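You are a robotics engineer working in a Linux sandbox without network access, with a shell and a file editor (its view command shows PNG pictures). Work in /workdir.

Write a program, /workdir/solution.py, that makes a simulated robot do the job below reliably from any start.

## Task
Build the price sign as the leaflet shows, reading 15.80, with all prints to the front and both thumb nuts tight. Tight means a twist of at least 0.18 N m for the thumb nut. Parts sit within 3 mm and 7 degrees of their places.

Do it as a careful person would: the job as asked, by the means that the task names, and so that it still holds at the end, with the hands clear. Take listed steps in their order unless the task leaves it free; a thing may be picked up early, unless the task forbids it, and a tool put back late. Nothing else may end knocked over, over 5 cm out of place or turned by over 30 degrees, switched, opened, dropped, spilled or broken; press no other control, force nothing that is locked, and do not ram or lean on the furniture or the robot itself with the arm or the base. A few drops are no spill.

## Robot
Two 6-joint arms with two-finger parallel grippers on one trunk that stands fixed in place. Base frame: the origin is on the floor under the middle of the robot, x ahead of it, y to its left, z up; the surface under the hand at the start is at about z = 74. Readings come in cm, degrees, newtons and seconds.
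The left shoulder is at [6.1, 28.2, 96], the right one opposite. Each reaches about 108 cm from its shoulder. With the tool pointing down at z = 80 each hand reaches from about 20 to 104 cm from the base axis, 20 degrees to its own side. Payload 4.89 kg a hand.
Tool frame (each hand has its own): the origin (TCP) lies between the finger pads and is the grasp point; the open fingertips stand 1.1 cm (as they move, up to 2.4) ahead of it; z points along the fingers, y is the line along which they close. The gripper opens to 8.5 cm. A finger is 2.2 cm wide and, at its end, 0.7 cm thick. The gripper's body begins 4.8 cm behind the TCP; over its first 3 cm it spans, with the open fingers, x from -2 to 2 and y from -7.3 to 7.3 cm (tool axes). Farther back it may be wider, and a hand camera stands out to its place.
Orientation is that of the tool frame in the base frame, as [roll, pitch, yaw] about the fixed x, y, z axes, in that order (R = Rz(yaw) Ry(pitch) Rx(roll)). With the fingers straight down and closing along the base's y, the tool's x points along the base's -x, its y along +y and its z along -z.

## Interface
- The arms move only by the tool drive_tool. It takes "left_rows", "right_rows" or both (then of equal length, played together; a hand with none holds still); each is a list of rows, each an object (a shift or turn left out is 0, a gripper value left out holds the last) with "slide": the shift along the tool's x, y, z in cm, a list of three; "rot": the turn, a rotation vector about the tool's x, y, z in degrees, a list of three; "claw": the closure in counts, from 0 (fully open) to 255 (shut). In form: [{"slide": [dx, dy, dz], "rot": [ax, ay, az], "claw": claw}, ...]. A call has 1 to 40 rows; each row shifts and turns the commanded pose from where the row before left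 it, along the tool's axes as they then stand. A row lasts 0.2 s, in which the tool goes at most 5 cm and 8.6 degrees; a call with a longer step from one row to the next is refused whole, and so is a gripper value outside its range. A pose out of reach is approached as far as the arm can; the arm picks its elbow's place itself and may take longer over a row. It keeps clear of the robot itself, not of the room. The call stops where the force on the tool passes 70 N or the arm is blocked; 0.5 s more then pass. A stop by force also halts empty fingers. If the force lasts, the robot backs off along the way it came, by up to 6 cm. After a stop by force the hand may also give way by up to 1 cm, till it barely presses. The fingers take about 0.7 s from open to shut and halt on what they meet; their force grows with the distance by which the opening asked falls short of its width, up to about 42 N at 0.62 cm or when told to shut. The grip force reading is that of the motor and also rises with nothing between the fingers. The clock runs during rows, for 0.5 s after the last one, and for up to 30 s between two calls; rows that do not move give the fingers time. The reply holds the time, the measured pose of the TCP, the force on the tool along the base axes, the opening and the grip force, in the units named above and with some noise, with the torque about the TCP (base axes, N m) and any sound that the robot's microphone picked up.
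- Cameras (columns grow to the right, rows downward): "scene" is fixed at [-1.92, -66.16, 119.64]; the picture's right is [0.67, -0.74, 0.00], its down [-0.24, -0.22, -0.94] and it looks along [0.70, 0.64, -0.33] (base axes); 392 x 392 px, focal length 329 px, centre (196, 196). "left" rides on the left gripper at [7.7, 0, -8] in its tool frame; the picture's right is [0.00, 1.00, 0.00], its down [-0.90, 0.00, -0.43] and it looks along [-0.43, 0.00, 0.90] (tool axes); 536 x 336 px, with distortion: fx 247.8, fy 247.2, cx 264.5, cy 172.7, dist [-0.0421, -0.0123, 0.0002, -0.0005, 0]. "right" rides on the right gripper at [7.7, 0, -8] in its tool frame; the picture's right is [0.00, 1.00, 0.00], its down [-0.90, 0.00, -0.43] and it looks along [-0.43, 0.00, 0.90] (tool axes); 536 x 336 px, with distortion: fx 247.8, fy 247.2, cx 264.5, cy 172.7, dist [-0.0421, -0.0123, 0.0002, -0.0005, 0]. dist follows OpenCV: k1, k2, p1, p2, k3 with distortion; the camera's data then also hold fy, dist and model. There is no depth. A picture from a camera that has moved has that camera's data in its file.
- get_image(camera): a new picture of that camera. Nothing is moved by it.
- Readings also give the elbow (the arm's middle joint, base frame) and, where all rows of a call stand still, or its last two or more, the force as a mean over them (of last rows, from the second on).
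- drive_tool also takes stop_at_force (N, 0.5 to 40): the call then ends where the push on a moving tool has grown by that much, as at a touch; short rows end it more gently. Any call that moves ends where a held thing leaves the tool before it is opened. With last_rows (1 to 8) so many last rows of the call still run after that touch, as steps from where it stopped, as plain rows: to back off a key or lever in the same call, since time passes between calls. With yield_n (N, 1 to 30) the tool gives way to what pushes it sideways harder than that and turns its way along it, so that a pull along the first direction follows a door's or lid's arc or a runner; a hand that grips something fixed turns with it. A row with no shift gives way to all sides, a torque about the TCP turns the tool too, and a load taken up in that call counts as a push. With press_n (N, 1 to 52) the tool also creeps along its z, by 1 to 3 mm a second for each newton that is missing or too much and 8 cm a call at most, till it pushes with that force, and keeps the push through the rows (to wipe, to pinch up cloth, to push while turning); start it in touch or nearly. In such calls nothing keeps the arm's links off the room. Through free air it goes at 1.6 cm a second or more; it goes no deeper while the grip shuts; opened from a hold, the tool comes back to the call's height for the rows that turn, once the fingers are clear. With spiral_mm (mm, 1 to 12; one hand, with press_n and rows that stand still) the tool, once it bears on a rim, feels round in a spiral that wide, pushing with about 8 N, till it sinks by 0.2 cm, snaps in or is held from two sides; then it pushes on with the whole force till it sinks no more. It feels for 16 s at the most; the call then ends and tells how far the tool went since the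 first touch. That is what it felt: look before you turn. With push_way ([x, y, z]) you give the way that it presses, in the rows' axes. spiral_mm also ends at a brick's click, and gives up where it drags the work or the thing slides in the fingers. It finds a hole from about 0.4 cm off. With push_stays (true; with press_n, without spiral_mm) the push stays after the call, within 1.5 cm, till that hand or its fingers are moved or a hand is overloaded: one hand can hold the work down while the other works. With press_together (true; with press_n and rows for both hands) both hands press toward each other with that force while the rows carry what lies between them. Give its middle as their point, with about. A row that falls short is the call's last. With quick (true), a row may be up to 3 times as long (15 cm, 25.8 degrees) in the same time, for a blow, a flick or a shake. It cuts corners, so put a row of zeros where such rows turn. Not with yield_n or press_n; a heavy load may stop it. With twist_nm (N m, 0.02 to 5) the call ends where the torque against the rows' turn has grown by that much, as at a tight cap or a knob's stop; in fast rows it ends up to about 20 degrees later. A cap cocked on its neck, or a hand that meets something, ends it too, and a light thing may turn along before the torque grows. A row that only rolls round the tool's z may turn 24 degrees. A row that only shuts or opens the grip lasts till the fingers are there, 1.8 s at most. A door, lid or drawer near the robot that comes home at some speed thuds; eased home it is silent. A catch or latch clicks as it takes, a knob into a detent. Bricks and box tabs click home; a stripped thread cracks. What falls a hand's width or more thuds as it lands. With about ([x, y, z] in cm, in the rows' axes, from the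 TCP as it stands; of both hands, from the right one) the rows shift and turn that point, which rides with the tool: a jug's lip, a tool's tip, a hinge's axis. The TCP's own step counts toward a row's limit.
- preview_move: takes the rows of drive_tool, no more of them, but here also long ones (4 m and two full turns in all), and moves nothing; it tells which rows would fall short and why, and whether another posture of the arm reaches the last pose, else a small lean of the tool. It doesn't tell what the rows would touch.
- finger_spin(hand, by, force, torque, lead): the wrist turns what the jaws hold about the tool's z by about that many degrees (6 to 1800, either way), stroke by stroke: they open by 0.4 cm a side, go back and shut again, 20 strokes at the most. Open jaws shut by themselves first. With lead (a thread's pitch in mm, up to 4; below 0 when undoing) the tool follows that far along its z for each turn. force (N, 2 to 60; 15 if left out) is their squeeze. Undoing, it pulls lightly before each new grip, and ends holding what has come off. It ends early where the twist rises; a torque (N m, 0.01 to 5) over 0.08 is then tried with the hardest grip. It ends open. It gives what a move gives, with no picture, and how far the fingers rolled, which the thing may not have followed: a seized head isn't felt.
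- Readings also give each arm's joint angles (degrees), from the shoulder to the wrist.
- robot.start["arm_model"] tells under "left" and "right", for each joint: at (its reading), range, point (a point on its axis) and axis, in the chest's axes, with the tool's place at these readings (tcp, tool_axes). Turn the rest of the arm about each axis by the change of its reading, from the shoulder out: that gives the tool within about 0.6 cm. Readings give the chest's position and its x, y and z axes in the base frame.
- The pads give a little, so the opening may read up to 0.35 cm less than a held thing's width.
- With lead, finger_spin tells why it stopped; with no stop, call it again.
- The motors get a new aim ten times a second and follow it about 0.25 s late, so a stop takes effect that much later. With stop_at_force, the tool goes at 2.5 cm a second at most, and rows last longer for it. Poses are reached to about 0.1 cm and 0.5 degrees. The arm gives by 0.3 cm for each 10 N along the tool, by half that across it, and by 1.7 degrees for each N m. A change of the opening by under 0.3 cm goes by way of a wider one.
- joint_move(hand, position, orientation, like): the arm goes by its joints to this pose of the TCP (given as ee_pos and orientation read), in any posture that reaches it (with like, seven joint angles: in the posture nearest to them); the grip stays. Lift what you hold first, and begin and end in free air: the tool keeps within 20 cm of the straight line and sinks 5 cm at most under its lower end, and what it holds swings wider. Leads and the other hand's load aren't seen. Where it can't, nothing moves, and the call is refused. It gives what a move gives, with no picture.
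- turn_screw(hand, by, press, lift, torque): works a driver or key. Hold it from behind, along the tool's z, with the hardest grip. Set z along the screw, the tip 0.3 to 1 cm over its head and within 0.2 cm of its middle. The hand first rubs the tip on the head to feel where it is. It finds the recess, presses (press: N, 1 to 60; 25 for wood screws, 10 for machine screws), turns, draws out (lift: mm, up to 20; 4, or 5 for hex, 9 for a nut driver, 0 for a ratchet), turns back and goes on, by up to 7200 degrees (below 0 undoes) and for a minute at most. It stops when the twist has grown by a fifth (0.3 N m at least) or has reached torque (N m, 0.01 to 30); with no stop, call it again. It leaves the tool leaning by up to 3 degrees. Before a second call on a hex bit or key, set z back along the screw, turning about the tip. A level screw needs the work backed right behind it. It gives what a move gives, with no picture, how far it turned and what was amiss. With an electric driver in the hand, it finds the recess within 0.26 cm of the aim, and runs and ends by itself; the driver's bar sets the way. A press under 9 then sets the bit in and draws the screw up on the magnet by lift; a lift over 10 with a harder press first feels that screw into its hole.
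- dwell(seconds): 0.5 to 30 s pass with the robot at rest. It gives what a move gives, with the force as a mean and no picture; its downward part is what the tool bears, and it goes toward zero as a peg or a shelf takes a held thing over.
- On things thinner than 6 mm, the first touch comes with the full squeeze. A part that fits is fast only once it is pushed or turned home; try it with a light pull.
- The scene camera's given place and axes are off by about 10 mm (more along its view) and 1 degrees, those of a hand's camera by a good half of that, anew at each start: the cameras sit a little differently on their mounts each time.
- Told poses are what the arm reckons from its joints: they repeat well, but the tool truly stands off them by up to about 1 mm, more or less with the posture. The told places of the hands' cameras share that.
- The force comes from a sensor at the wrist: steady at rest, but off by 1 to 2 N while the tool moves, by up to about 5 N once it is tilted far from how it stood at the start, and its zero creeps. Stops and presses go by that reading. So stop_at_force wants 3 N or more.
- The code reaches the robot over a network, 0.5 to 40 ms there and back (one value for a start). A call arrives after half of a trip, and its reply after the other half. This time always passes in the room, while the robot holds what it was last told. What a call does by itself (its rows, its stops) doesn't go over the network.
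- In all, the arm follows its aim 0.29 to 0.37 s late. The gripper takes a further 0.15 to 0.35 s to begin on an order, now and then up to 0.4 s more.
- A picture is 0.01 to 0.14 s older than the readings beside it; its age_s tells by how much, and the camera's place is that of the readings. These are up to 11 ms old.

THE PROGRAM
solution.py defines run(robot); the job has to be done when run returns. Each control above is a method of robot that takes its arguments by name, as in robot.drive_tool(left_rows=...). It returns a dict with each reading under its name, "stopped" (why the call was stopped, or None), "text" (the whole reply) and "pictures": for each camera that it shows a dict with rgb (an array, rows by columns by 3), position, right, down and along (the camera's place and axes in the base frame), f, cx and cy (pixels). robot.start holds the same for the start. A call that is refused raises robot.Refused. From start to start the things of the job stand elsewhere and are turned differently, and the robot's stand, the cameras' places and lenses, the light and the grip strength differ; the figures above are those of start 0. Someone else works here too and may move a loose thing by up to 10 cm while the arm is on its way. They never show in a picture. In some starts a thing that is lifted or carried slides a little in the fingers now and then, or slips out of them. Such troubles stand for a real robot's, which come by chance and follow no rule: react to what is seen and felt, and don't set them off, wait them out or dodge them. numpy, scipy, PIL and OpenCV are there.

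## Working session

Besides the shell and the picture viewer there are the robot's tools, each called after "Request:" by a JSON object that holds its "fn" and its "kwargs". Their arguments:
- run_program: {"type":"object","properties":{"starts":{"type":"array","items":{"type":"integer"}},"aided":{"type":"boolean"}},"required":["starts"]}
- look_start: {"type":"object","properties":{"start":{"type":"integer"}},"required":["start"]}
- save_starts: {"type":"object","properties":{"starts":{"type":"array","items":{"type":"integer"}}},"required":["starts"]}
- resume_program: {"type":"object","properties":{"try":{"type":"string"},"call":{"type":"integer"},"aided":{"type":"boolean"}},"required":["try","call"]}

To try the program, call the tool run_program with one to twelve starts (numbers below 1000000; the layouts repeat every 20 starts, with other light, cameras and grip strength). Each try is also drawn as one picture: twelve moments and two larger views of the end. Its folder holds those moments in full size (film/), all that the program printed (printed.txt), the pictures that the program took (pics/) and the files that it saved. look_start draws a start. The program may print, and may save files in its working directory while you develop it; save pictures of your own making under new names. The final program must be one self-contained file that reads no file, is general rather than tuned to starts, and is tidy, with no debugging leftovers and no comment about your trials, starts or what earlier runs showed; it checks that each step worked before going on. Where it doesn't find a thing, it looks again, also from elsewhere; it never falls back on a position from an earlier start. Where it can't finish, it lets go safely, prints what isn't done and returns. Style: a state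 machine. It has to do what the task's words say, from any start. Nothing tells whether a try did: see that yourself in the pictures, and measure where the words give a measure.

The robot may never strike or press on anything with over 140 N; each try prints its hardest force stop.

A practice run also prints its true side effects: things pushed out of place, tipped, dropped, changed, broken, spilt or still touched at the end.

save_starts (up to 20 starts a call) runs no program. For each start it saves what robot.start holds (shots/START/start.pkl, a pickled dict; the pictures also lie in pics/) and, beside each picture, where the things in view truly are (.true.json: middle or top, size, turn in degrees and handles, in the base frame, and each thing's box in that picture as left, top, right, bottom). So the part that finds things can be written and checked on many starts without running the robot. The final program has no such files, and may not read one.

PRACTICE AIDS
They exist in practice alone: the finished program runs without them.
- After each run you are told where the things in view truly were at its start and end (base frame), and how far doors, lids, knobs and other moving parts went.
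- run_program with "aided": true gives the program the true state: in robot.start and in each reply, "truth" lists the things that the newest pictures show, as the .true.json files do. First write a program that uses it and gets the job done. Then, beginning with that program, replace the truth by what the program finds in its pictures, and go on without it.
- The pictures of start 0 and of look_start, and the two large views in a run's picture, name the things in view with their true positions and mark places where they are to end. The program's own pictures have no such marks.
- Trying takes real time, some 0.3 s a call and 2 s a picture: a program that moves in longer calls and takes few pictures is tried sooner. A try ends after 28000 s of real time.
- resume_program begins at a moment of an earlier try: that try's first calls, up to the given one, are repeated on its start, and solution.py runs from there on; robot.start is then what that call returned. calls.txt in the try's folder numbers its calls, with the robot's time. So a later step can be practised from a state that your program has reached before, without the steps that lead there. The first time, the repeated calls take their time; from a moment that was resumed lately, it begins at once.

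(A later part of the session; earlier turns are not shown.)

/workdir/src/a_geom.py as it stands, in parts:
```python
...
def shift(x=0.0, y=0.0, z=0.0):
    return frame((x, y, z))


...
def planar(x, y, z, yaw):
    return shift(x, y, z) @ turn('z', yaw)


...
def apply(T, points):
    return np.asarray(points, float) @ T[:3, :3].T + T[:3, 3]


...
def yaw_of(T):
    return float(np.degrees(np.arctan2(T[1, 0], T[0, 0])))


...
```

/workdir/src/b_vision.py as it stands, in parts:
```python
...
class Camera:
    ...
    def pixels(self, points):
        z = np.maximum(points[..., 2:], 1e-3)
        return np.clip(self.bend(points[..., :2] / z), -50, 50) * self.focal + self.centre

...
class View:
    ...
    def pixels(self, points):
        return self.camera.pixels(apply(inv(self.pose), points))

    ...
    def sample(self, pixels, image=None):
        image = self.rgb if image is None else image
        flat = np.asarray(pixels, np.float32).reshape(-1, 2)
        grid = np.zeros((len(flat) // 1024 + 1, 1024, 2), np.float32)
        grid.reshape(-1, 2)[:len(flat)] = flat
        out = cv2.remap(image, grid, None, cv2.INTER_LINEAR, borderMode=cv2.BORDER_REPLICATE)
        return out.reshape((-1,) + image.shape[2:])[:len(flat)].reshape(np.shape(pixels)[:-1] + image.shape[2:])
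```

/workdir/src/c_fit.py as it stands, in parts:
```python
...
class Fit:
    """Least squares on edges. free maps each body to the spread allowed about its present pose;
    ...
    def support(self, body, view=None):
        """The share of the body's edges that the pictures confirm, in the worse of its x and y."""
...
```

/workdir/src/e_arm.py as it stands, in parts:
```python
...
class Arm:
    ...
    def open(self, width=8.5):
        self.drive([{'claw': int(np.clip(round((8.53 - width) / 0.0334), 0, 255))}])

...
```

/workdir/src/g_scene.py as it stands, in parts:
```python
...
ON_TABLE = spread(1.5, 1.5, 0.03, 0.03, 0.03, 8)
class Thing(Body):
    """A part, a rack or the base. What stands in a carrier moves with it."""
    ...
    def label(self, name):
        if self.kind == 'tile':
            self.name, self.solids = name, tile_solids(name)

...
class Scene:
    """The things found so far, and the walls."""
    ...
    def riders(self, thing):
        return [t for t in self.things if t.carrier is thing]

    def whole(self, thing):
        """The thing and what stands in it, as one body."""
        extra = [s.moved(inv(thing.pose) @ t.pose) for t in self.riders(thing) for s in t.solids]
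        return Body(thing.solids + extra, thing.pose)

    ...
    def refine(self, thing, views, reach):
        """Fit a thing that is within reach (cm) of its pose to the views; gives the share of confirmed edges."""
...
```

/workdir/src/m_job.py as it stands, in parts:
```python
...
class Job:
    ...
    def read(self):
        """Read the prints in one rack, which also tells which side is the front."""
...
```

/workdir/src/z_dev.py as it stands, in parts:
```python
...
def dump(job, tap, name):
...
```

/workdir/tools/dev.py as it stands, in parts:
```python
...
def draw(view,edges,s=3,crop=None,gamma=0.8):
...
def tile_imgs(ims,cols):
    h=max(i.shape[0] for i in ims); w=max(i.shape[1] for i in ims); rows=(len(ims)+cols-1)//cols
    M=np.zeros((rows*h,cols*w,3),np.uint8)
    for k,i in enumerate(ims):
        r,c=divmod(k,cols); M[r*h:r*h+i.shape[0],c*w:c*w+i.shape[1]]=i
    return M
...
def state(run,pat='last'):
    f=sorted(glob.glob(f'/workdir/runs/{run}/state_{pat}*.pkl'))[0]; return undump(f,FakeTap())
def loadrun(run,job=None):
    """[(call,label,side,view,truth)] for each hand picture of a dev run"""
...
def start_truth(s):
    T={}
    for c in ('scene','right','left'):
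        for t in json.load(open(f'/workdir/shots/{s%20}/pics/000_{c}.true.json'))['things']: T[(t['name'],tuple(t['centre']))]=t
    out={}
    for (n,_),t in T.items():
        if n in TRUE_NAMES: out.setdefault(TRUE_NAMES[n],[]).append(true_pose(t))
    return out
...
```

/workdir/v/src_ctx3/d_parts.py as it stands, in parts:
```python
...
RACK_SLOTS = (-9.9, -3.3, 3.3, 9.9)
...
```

View /workdir/v/ver.png

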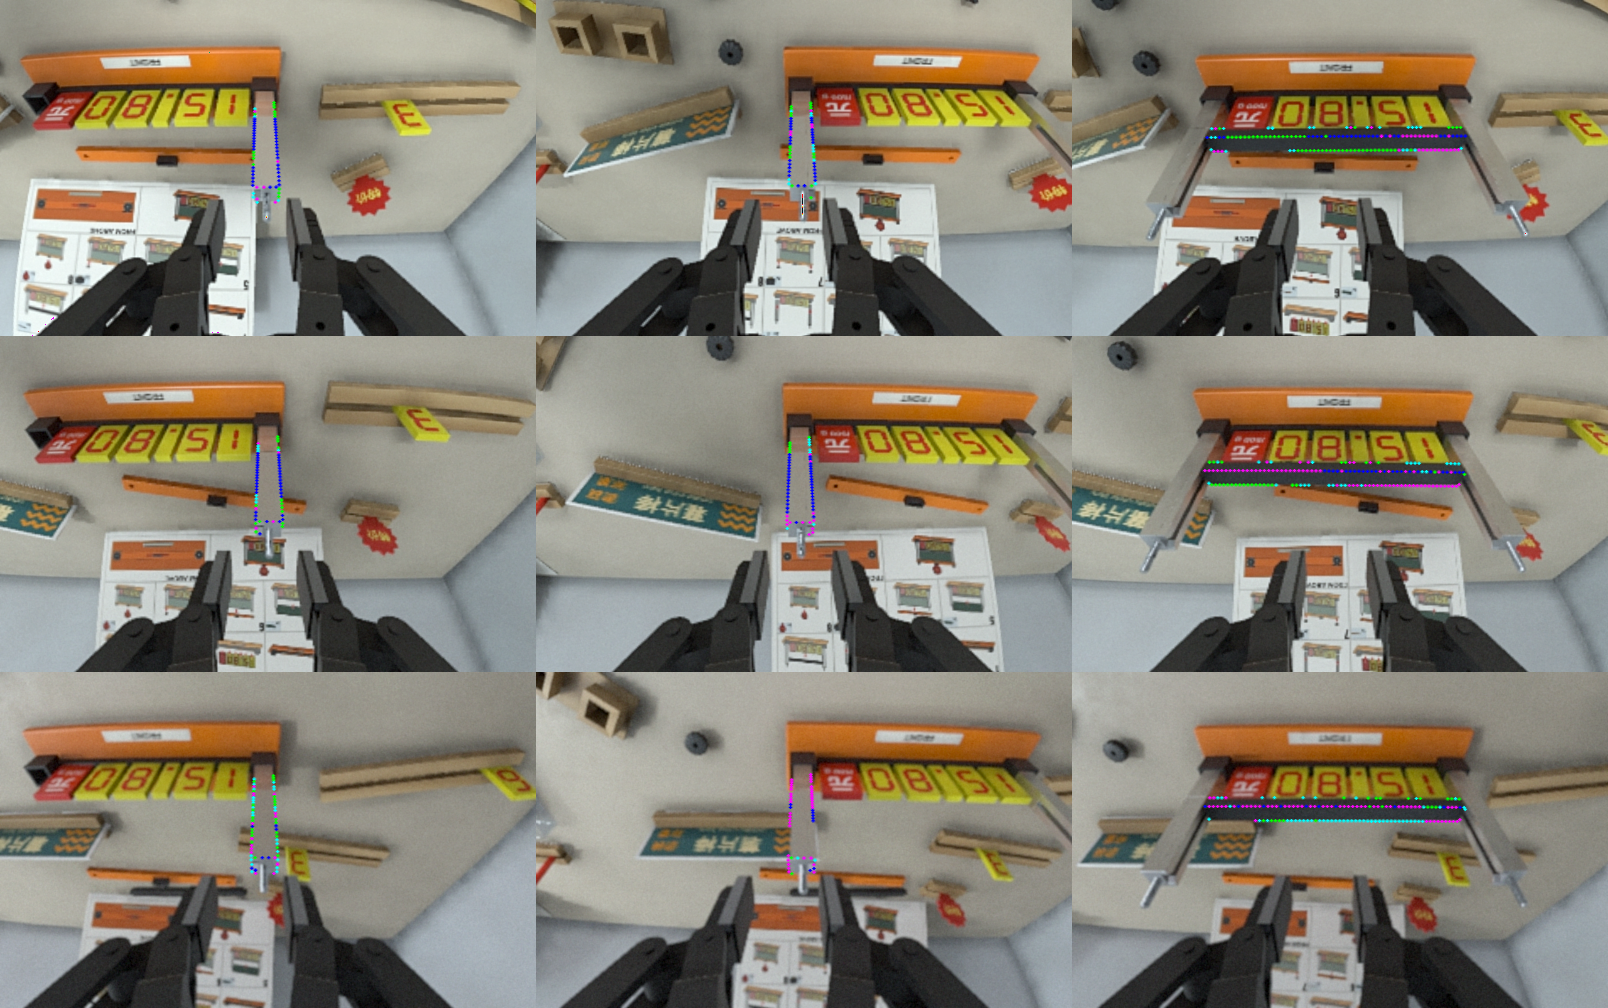

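```bash
cd /workdir; grep -B3 -A12 "post rack is not" runs/022_start51/notes.txt | cut -c1-160 | head -40; grep -E "found \[|EVENT" runs/022_start51/notes.txt; cat > tools/t24.py <<'EOF'
exec(open('/workdir/tools/dev.py').read())
ims=[]
for run in sys.argv[1:]:
    last=state(run); V=loadrun(run,last); s=int(run.split('start')[1]); T=start_truth(s)['post']
    P=planar(*((T[0][:2,3]+T[1][:2,3])/2),74,yaw_of(T[0]))
    for k,v in enumerate([v for v in V if v.label=='find post'][:3]):
        S=Scene(); rack=Thing('post rack',P); S.things=[rack]+[Thing('post',t,rack) for t in T]
        b=S.whole(rack); F=Fit([v],{b:ON_TABLE},reaches=(3,2.5)); print(run,v.call,F.support(b))
        ims.append(draw(v,F.edges,s=2,crop=(134,20,402,336)))
cv2.imwrite('/workdir/v/ver.png',tile_imgs(ims,3))
EOF
python tools/t24.py 022_start51 022_start50
```

```text
[233] 388s choose 
[233] 388s find post
    found right 0.35 err 0.04 -0.02 0.00 yaw -1.6 tilt 0
    SETBACK find the post rack is not where it was
[235] 393s search post
    search post rack True [(np.float64(0.37), array([  82.06,  -66.02, -106.88])), (np.float64(0.34), array([ 61.86, -40.18, -66.8 ])), (np.float64(0.25), array
[239] 397s choose post
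[239] 397s find post
    found right 0.09 err 24.05 22.22 0.00 yaw 32.8 tilt 0
    SETBACK find the post rack is not where it was
[241] 401s search post
    search post rack True [(np.float64(0.35), array([ 61.35, -39.24, -66.92])), (np.float64(0.19), array([ 83.49, -60.74, -89.89])), (np.float64(0.18), array([ 
[245] 405s choose post
[245] 405s find post
    found right 0.45 err 0.03 0.02 0.00 yaw -0.9 tilt 0
[247] 410s approach post
    above ('right', 180, 0, 180) 5.62 0.48 0.76 err -0.01 0.04 -0.01 yaw -0.3 tilt 0
[250] 414s grasp post
    gripped 2.0 26.4 [0.2 0.7 0.3]
    lifted 1.8 2.0
[261] 428s carry post
    base 0.92 err 0.02 0.12 0.00 yaw 0.3 tilt 0
    found [] leafl 0.48 tile  0.94 tile  0.93 star  0.83 board 0.41 post  0.48 rail 1.00 bar 0.99 nut 1.12 nut 1.07
    EVENT 203 insert unit inserted: unit held err -0.02 0.09 -0.57 yaw 0.6 tilt 0 [75.6, 82.6] open 0.81
    EVENT 289 carry bar carried: bar held err 0.10 -0.04 -0.24 yaw -0.4 tilt 0 [95.2, 96.7] open 1.79
    EVENT 458 carry nut carried: post  err -0.20 0.32 0.00 yaw -1.2 tilt 0 [75.6, 94.0] open 2.41
022_start51 210 0.6186064693188197
022_start51 235 0.2962084866082509
022_start51 241 0.0
022_start50 190 0.5606723125281993
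022_start50 215 0.4865781450449581
022_start50 240 0.5356916246307322
```

View /workdir/v/ver.png

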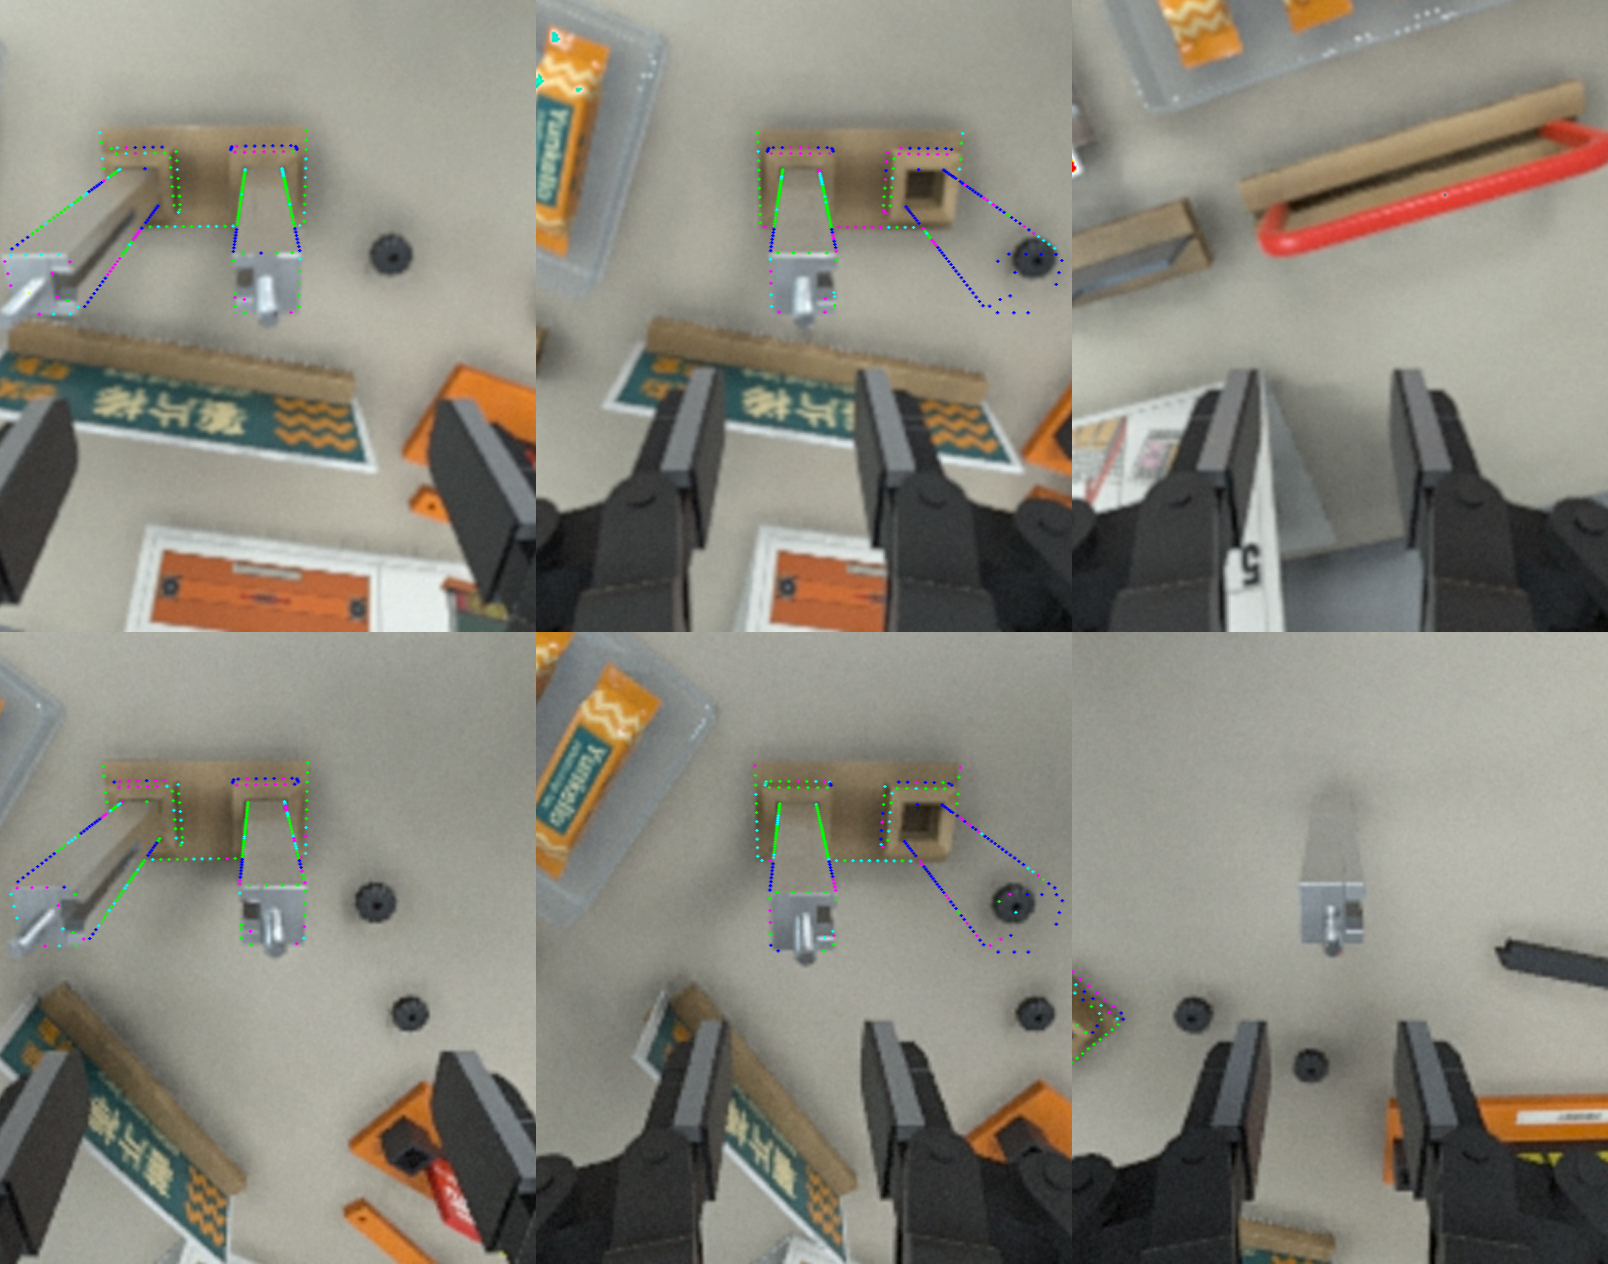

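```bash
cd /workdir; cat > tools/t25.py <<'EOF'
exec(open('/workdir/tools/dev.py').read())
def fullviews(run):
    job=state(run); V=loadrun(run,job)
    for v in V: v.rgb=cv2.imread(v.file)[...,::-1]*v.camera.gain
    return job,V
out=[]
for run in sys.argv[1:]:
    job,V=fullviews(run); s=int(run.split('start')[1]); T=start_truth(s)
    for v in [v for v in V if v.label.startswith('read')]:
        for names in (('6','0','1','.'),('8','unit','3','5')):
            a,b=T[names[1]][0],(T.get(names[2]) or [None])[0]
            P=a@shift(3.3,0,-0.8)
            S=Scene(); rack=Thing('tile rack',P); S.things=[rack]+[Thing('tile',P@shift(x,0,0.8),rack) for x in RACK_SLOTS]
            px=v.pixels(apply(P,(0,0,4)))
            if np.abs(px-(264,140)).max()>60: continue
            sup=S.refine(rack,[v],0.8)
            for t,n in zip(S.riders(rack),names):
                x, z = np.meshgrid(np.arange(-2.8,2.81,0.1), np.arange(1.1,7.0,0.1))
                out.append((run,n,v.sample(v.pixels(apply(t.pose,np.stack([x,np.full_like(x,-0.4),z],-1))))))
pickle.dump(out,open('/workdir/v/faces.pkl','wb'))
ims=[cv2.resize(np.clip(i[::-1,:,::-1],0,255).astype(np.uint8),None,fx=2,fy=2) for n0 in('6','0','1','.','8','unit','3','5') for i in ([i for r,n,i in out if n==n0]*3)[:13]]
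cv2.imwrite('/workdir/v/faces.png',tile_imgs(ims,13)); print(len(out))
EOF
python tools/t25.py $(cd runs; ls -d 022_* 020_start{10,11,12,21,25,26,37})
```

```text
116
```

View /workdir/v/faces.png

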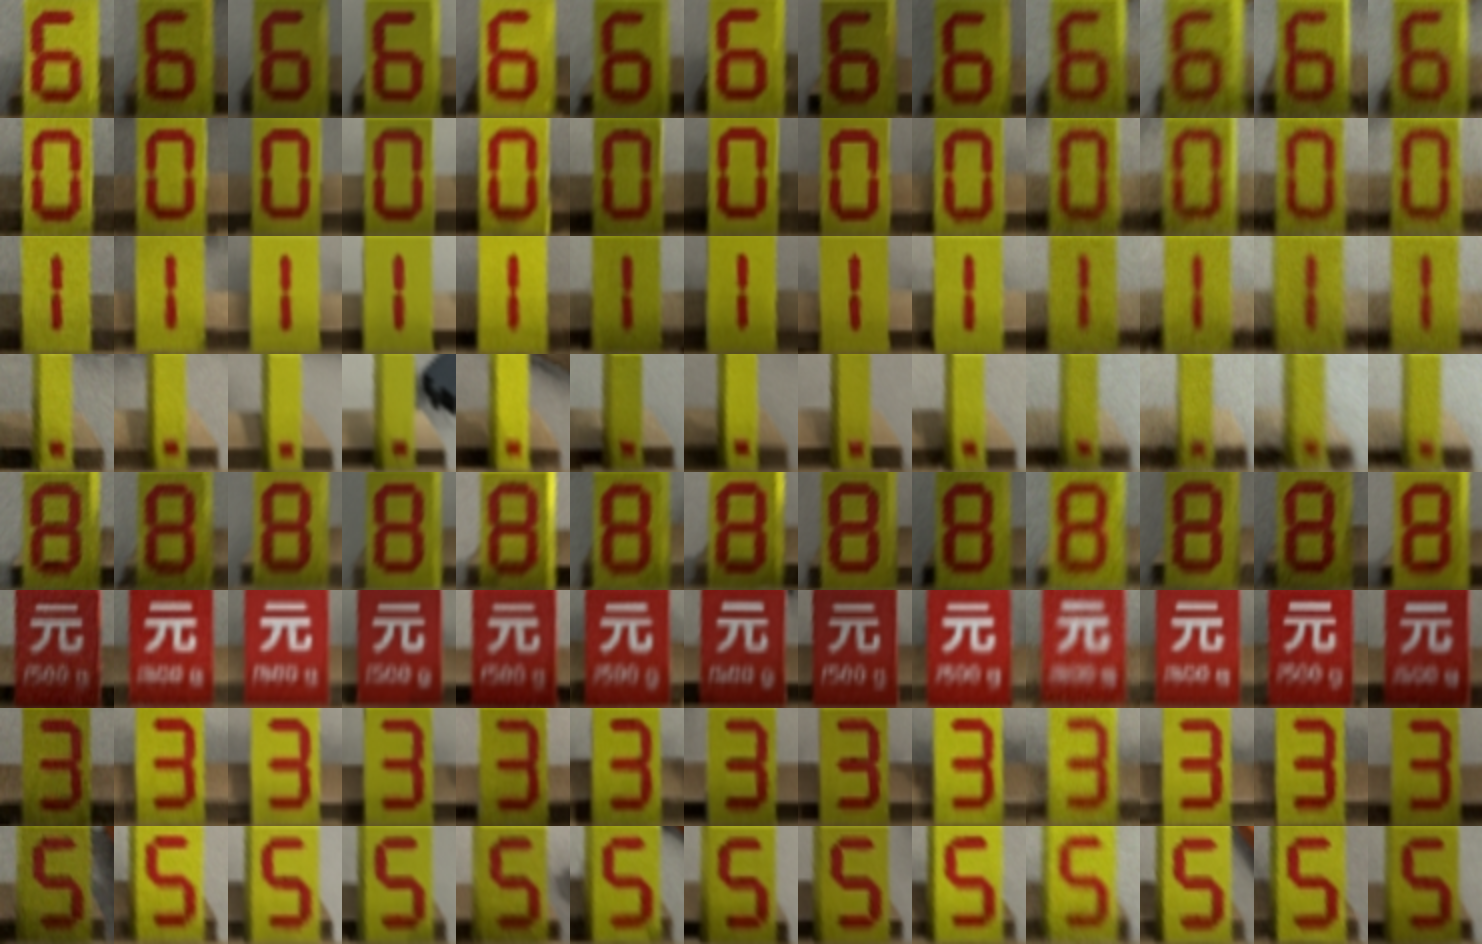

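```bash
cd /workdir; wc -l src/*.py; cat build.sh; cat src/a_geom.py src/b_vision.py
```

```text
   71 src/a_geom.py
  179 src/b_vision.py
  185 src/c_fit.py
   93 src/d_parts.py
  308 src/e_arm.py
  118 src/f_map.py
  237 src/g_scene.py
  480 src/m_job.py
  157 src/z_dev.py
 1828 total
#!/bin/bash
# build.sh [resume-state] [stop-expression] [extra file]
cd /workdir
{ cat src/[a-w]_*.py; cat src/z_dev.py; [ -n "$3" ] && cat $3
echo "RESUME = '$1'"; echo "STOP = lambda job: ${2:-False}"; echo "DUMP = ('choose', 'carry', 'insert', 'recover', 'verify', 'tighten', 'put_back', 'search', 'inventory', 'grasp')"; } > solution.py
python tools/lint.py solution.py; python -c "import ast;ast.parse(open('solution.py').read())"
from functools import cached_property
from itertools import product

import numpy as np
import cv2
from scipy.spatial.transform import Rotation


# ---------------------------------------------------------------- frames (cm, degrees)

def frame(pos=(0, 0, 0), rot=None):
    T = np.eye(4)
    T[:3, 3] = pos
    if rot is not None:
        T[:3, :3] = rot
    return T


def shift(x=0.0, y=0.0, z=0.0):
    return frame((x, y, z))


def turn(axis, deg):
    return frame(rot=Rotation.from_euler(axis, deg, degrees=True).as_matrix())


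def planar(x, y, z, yaw):
    return shift(x, y, z) @ turn('z', yaw)


def inv(T):
    R = T[:3, :3].T
    return frame(-R @ T[:3, 3], R)


def apply(T, points):
    return np.asarray(points, float) @ T[:3, :3].T + T[:3, 3]


def step_frame(v):
    """The frame for a six-vector: shift, then rotation vector in radians."""
    return frame(v[:3], Rotation.from_rotvec(v[3:]).as_matrix())


def frame_step(T):
    return np.r_[T[:3, 3], Rotation.from_matrix(T[:3, :3]).as_rotvec()]


def yaw_of(T):
    return float(np.degrees(np.arctan2(T[1, 0], T[0, 0])))


def tilt_of(T):
    return float(np.degrees(np.arccos(np.clip(T[2, 2], -1, 1))))


def wrap(deg, period=360.0):
    return (deg + period / 2) % period - period / 2


def gap(A, B):
    """Distance and angle between two frames."""
    v = frame_step(inv(A) @ B)
    return float(np.linalg.norm(v[:3])), float(np.degrees(np.linalg.norm(v[3:])))


def spread(x, y, z, rx, ry, rz):
    return np.r_[x, y, z, np.radians([rx, ry, rz])]


DOWN = frame(rot=np.diag([-1.0, 1.0, -1.0]))


# ---------------------------------------------------------------- shapes and pictures

COLOURS = {
    'table': (150, 143, 130), 'orange': (205, 100, 25), 'black': (52, 54, 58),
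    'yellow': (175, 165, 30), 'red': (170, 30, 30), 'white': (195, 195, 195),
    'wood': (145, 115, 72), 'teal': (25, 70, 70), 'steel': (175, 180, 192),
    'paper': (280, 280, 292), 'hole': (20, 14, 10), 'unknown': (0, 0, 0),
}
MATERIALS = list(COLOURS)
PALETTE = np.array([COLOURS[m] for m in MATERIALS], float)
TABLE, UNKNOWN = MATERIALS.index('table'), MATERIALS.index('unknown')


class Solid:
    """A box, or a cylinder about its z, in the frame of a part."""

    def __init__(self, material, pose, half, is_round=False):
        self.material, self.pose = MATERIALS.index(material), pose
        self.half, self.is_round = np.asarray(half, float), is_round

    def moved(self, T):
        return Solid(MATERIALS[self.material], T @ self.pose, self.half, self.is_round)


def box(material, xs, ys, zs, pose=np.eye(4)):
    ends = np.sort(np.array([xs, ys, zs], float), axis=1)
    return Solid(material, pose @ frame(ends.mean(1)), (ends[:, 1] - ends[:, 0]) / 2)


def rod(material, x, y, radius, zs):
    return Solid(material, shift(x, y, np.mean(zs)), (radius, radius, abs(zs[1] - zs[0]) / 2), True)


def both(size, middle=0.0):
    return middle - size / 2, middle + size / 2


def outline(solid, eye, spacing):
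    """Points along the edges of a solid, and their directions, in the solid's own frame."""
    h, points, ways = solid.half, [], []

    def along(length):
        n = max(1, int(2 * length / spacing))
        return ((np.arange(n) + 0.5) / n * 2 - 1) * length

    if solid.is_round:
        n = max(12, int(2 * np.pi * h[0] / spacing))
        a = np.arange(n) * 2 * np.pi / n
        for z in (-h[2], h[2]):
            points.append(np.c_[h[0] * np.cos(a), h[0] * np.sin(a), np.full(n, z)])
            ways.append(np.c_[-np.sin(a), np.cos(a), np.zeros(n)])
        reach = np.hypot(eye[0], eye[1])
        if reach > h[0] and h[2] > 0.1:
            for side in (-1, 1):
                b = np.arctan2(eye[1], eye[0]) + side * np.arccos(h[0] / reach)
                z = along(h[2])
                points.append(np.c_[np.tile([h[0] * np.cos(b), h[0] * np.sin(b)], (len(z), 1)), z])
                ways.append(np.tile([0.0, 0.0, 1.0], (len(z), 1)))
    else:
        for k in range(3):
            i, j = (k + 1) % 3, (k + 2) % 3
            t = along(h[k])
            for si in (-1, 1):
                for sj in (-1, 1):
                    if h[k] > 0.08 and (si * eye[i] > h[i] or sj * eye[j] > h[j]):
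                        p = np.empty((len(t), 3))
                        p[:, k], p[:, i], p[:, j] = t, si * h[i], sj * h[j]
                        points.append(p)
                        ways.append(np.tile(np.eye(3)[k], (len(t), 1)))
    if not points:
        return np.empty((0, 3)), np.empty((0, 3))
    return np.vstack(points), np.vstack(ways)


def cast(eye, rays, placed):
    """For each ray the depth, material and face normal of the first of the (pose, solid) pairs met."""
    depth = np.full(len(rays), np.inf)
    material = np.full(len(rays), TABLE)
    normal = np.tile([0.0, 0.0, 1.0], (len(rays), 1))
    lengths = (rays ** 2).sum(1)
    for pose, solid in placed:
        T, h = pose @ solid.pose, solid.half
        to = T[:3, 3] - eye
        near = np.flatnonzero(to @ to - (rays @ to) ** 2 / lengths <= h @ h)
        if not len(near):
            continue
        o, d = -to @ T[:3, :3], rays[near] @ T[:3, :3]
        d[np.abs(d) < 1e-9] = 1e-9
        enter, leave = (-np.sign(d) * h - o) / d, (np.sign(d) * h - o) / d
        if solid.is_round:
            a, b = (d[:, :2] ** 2).sum(1), d[:, :2] @ o[:2]
            disc = b * b - a * (o[:2] @ o[:2] - h[0] ** 2)
            root = np.sqrt(np.maximum(disc, 0))
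            enter[:, 0] = enter[:, 1] = np.where(disc > 0, (-b - root) / a, np.inf)
            leave[:, 0] = leave[:, 1] = (-b + root) / a
        t, axis = enter.max(1), enter.argmax(1)
        hit = (t < leave.min(1)) & (t > 0) & (t < depth[near])
        axis, rows = axis[hit], near[hit]
        depth[rows], material[rows] = t[hit], solid.material
        normal[rows] = -np.sign(d[hit, axis])[:, None] * T[:3, :3].T[axis]
    return depth, material, normal


class Camera:
    """The lens of a hand camera, and its mount as far as it is known."""

    def __init__(self, picture, mount):
        self.focal = np.array([picture['f'], picture.get('fy', picture['f'])], float)
        self.centre = np.array([picture['cx'], picture['cy']], float) - 0.5
        self.dist = np.array(picture.get('dist', np.zeros(5)), float)
        self.size = np.array(picture['rgb'].shape[1::-1])
        self.mount = mount
        self.gain, self.balanced = np.ones(3, np.float32), False

    def balance(self, views, gain):
        """Scale the colours of these views and of all later ones."""
        self.gain, self.balanced = np.float32(gain), True
        for view in views:
            view.rgb *= self.gain

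    def bend(self, p):
        k1, k2, p1, p2, k3 = self.dist
        x, y = p[..., 0], p[..., 1]
        r2 = np.minimum(x * x + y * y, 2.5)
        gain = 1 + r2 * (k1 + r2 * (k2 + r2 * k3))
        return np.stack([x * gain + 2 * p1 * x * y + p2 * (r2 + 2 * x * x),
                         y * gain + p1 * (r2 + 2 * y * y) + 2 * p2 * x * y], -1)

    def pixels(self, points):
        z = np.maximum(points[..., 2:], 1e-3)
        return np.clip(self.bend(points[..., :2] / z), -50, 50) * self.focal + self.centre

    def rays(self, pixels):
        seen = (np.asarray(pixels, float) - self.centre) / self.focal
        p = seen.copy()
        for _ in range(8):
            p += seen - self.bend(p)
        return np.concatenate([p, np.ones_like(p[..., :1])], -1)

    def inside(self, pixels, margin=0.0):
        return ((pixels >= margin) & (pixels <= self.size - 1 - margin)).all(-1)


class View:
    """One picture, the pose of the tool that took it, and the solids (tool frame) that hide part of it."""

    def __init__(self, camera, rgb, tool, masks):
        self.camera, self.tool, self.masks = camera, tool, masks
        self.rgb = np.asarray(rgb, np.float32) * camera.gain
        self.slip = np.eye(4)

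    @property
    def pose(self):
        return self.tool @ self.slip @ self.camera.mount

    @cached_property
    def gradient(self):
        smooth = cv2.GaussianBlur(self.rgb, (0, 0), 0.9)
        return np.concatenate([np.gradient(smooth, axis=1), np.gradient(smooth, axis=0)], -1)

    def pixels(self, points):
        return self.camera.pixels(apply(inv(self.pose), points))

    def rays(self, pixels):
        return self.camera.rays(pixels) @ self.pose[:3, :3].T

    def on_level(self, pixels, z):
        eye, rays = self.pose[:3, 3], self.rays(pixels)
        return eye + rays * ((z - eye[2]) / np.minimum(rays[..., 2:], -1e-3))

    def sample(self, pixels, image=None):
        image = self.rgb if image is None else image
        flat = np.asarray(pixels, np.float32).reshape(-1, 2)
        grid = np.zeros((len(flat) // 1024 + 1, 1024, 2), np.float32)
        grid.reshape(-1, 2)[:len(flat)] = flat
        out = cv2.remap(image, grid, None, cv2.INTER_LINEAR, borderMode=cv2.BORDER_REPLICATE)
        return out.reshape((-1,) + image.shape[2:])[:len(flat)].reshape(np.shape(pixels)[:-1] + image.shape[2:])
```

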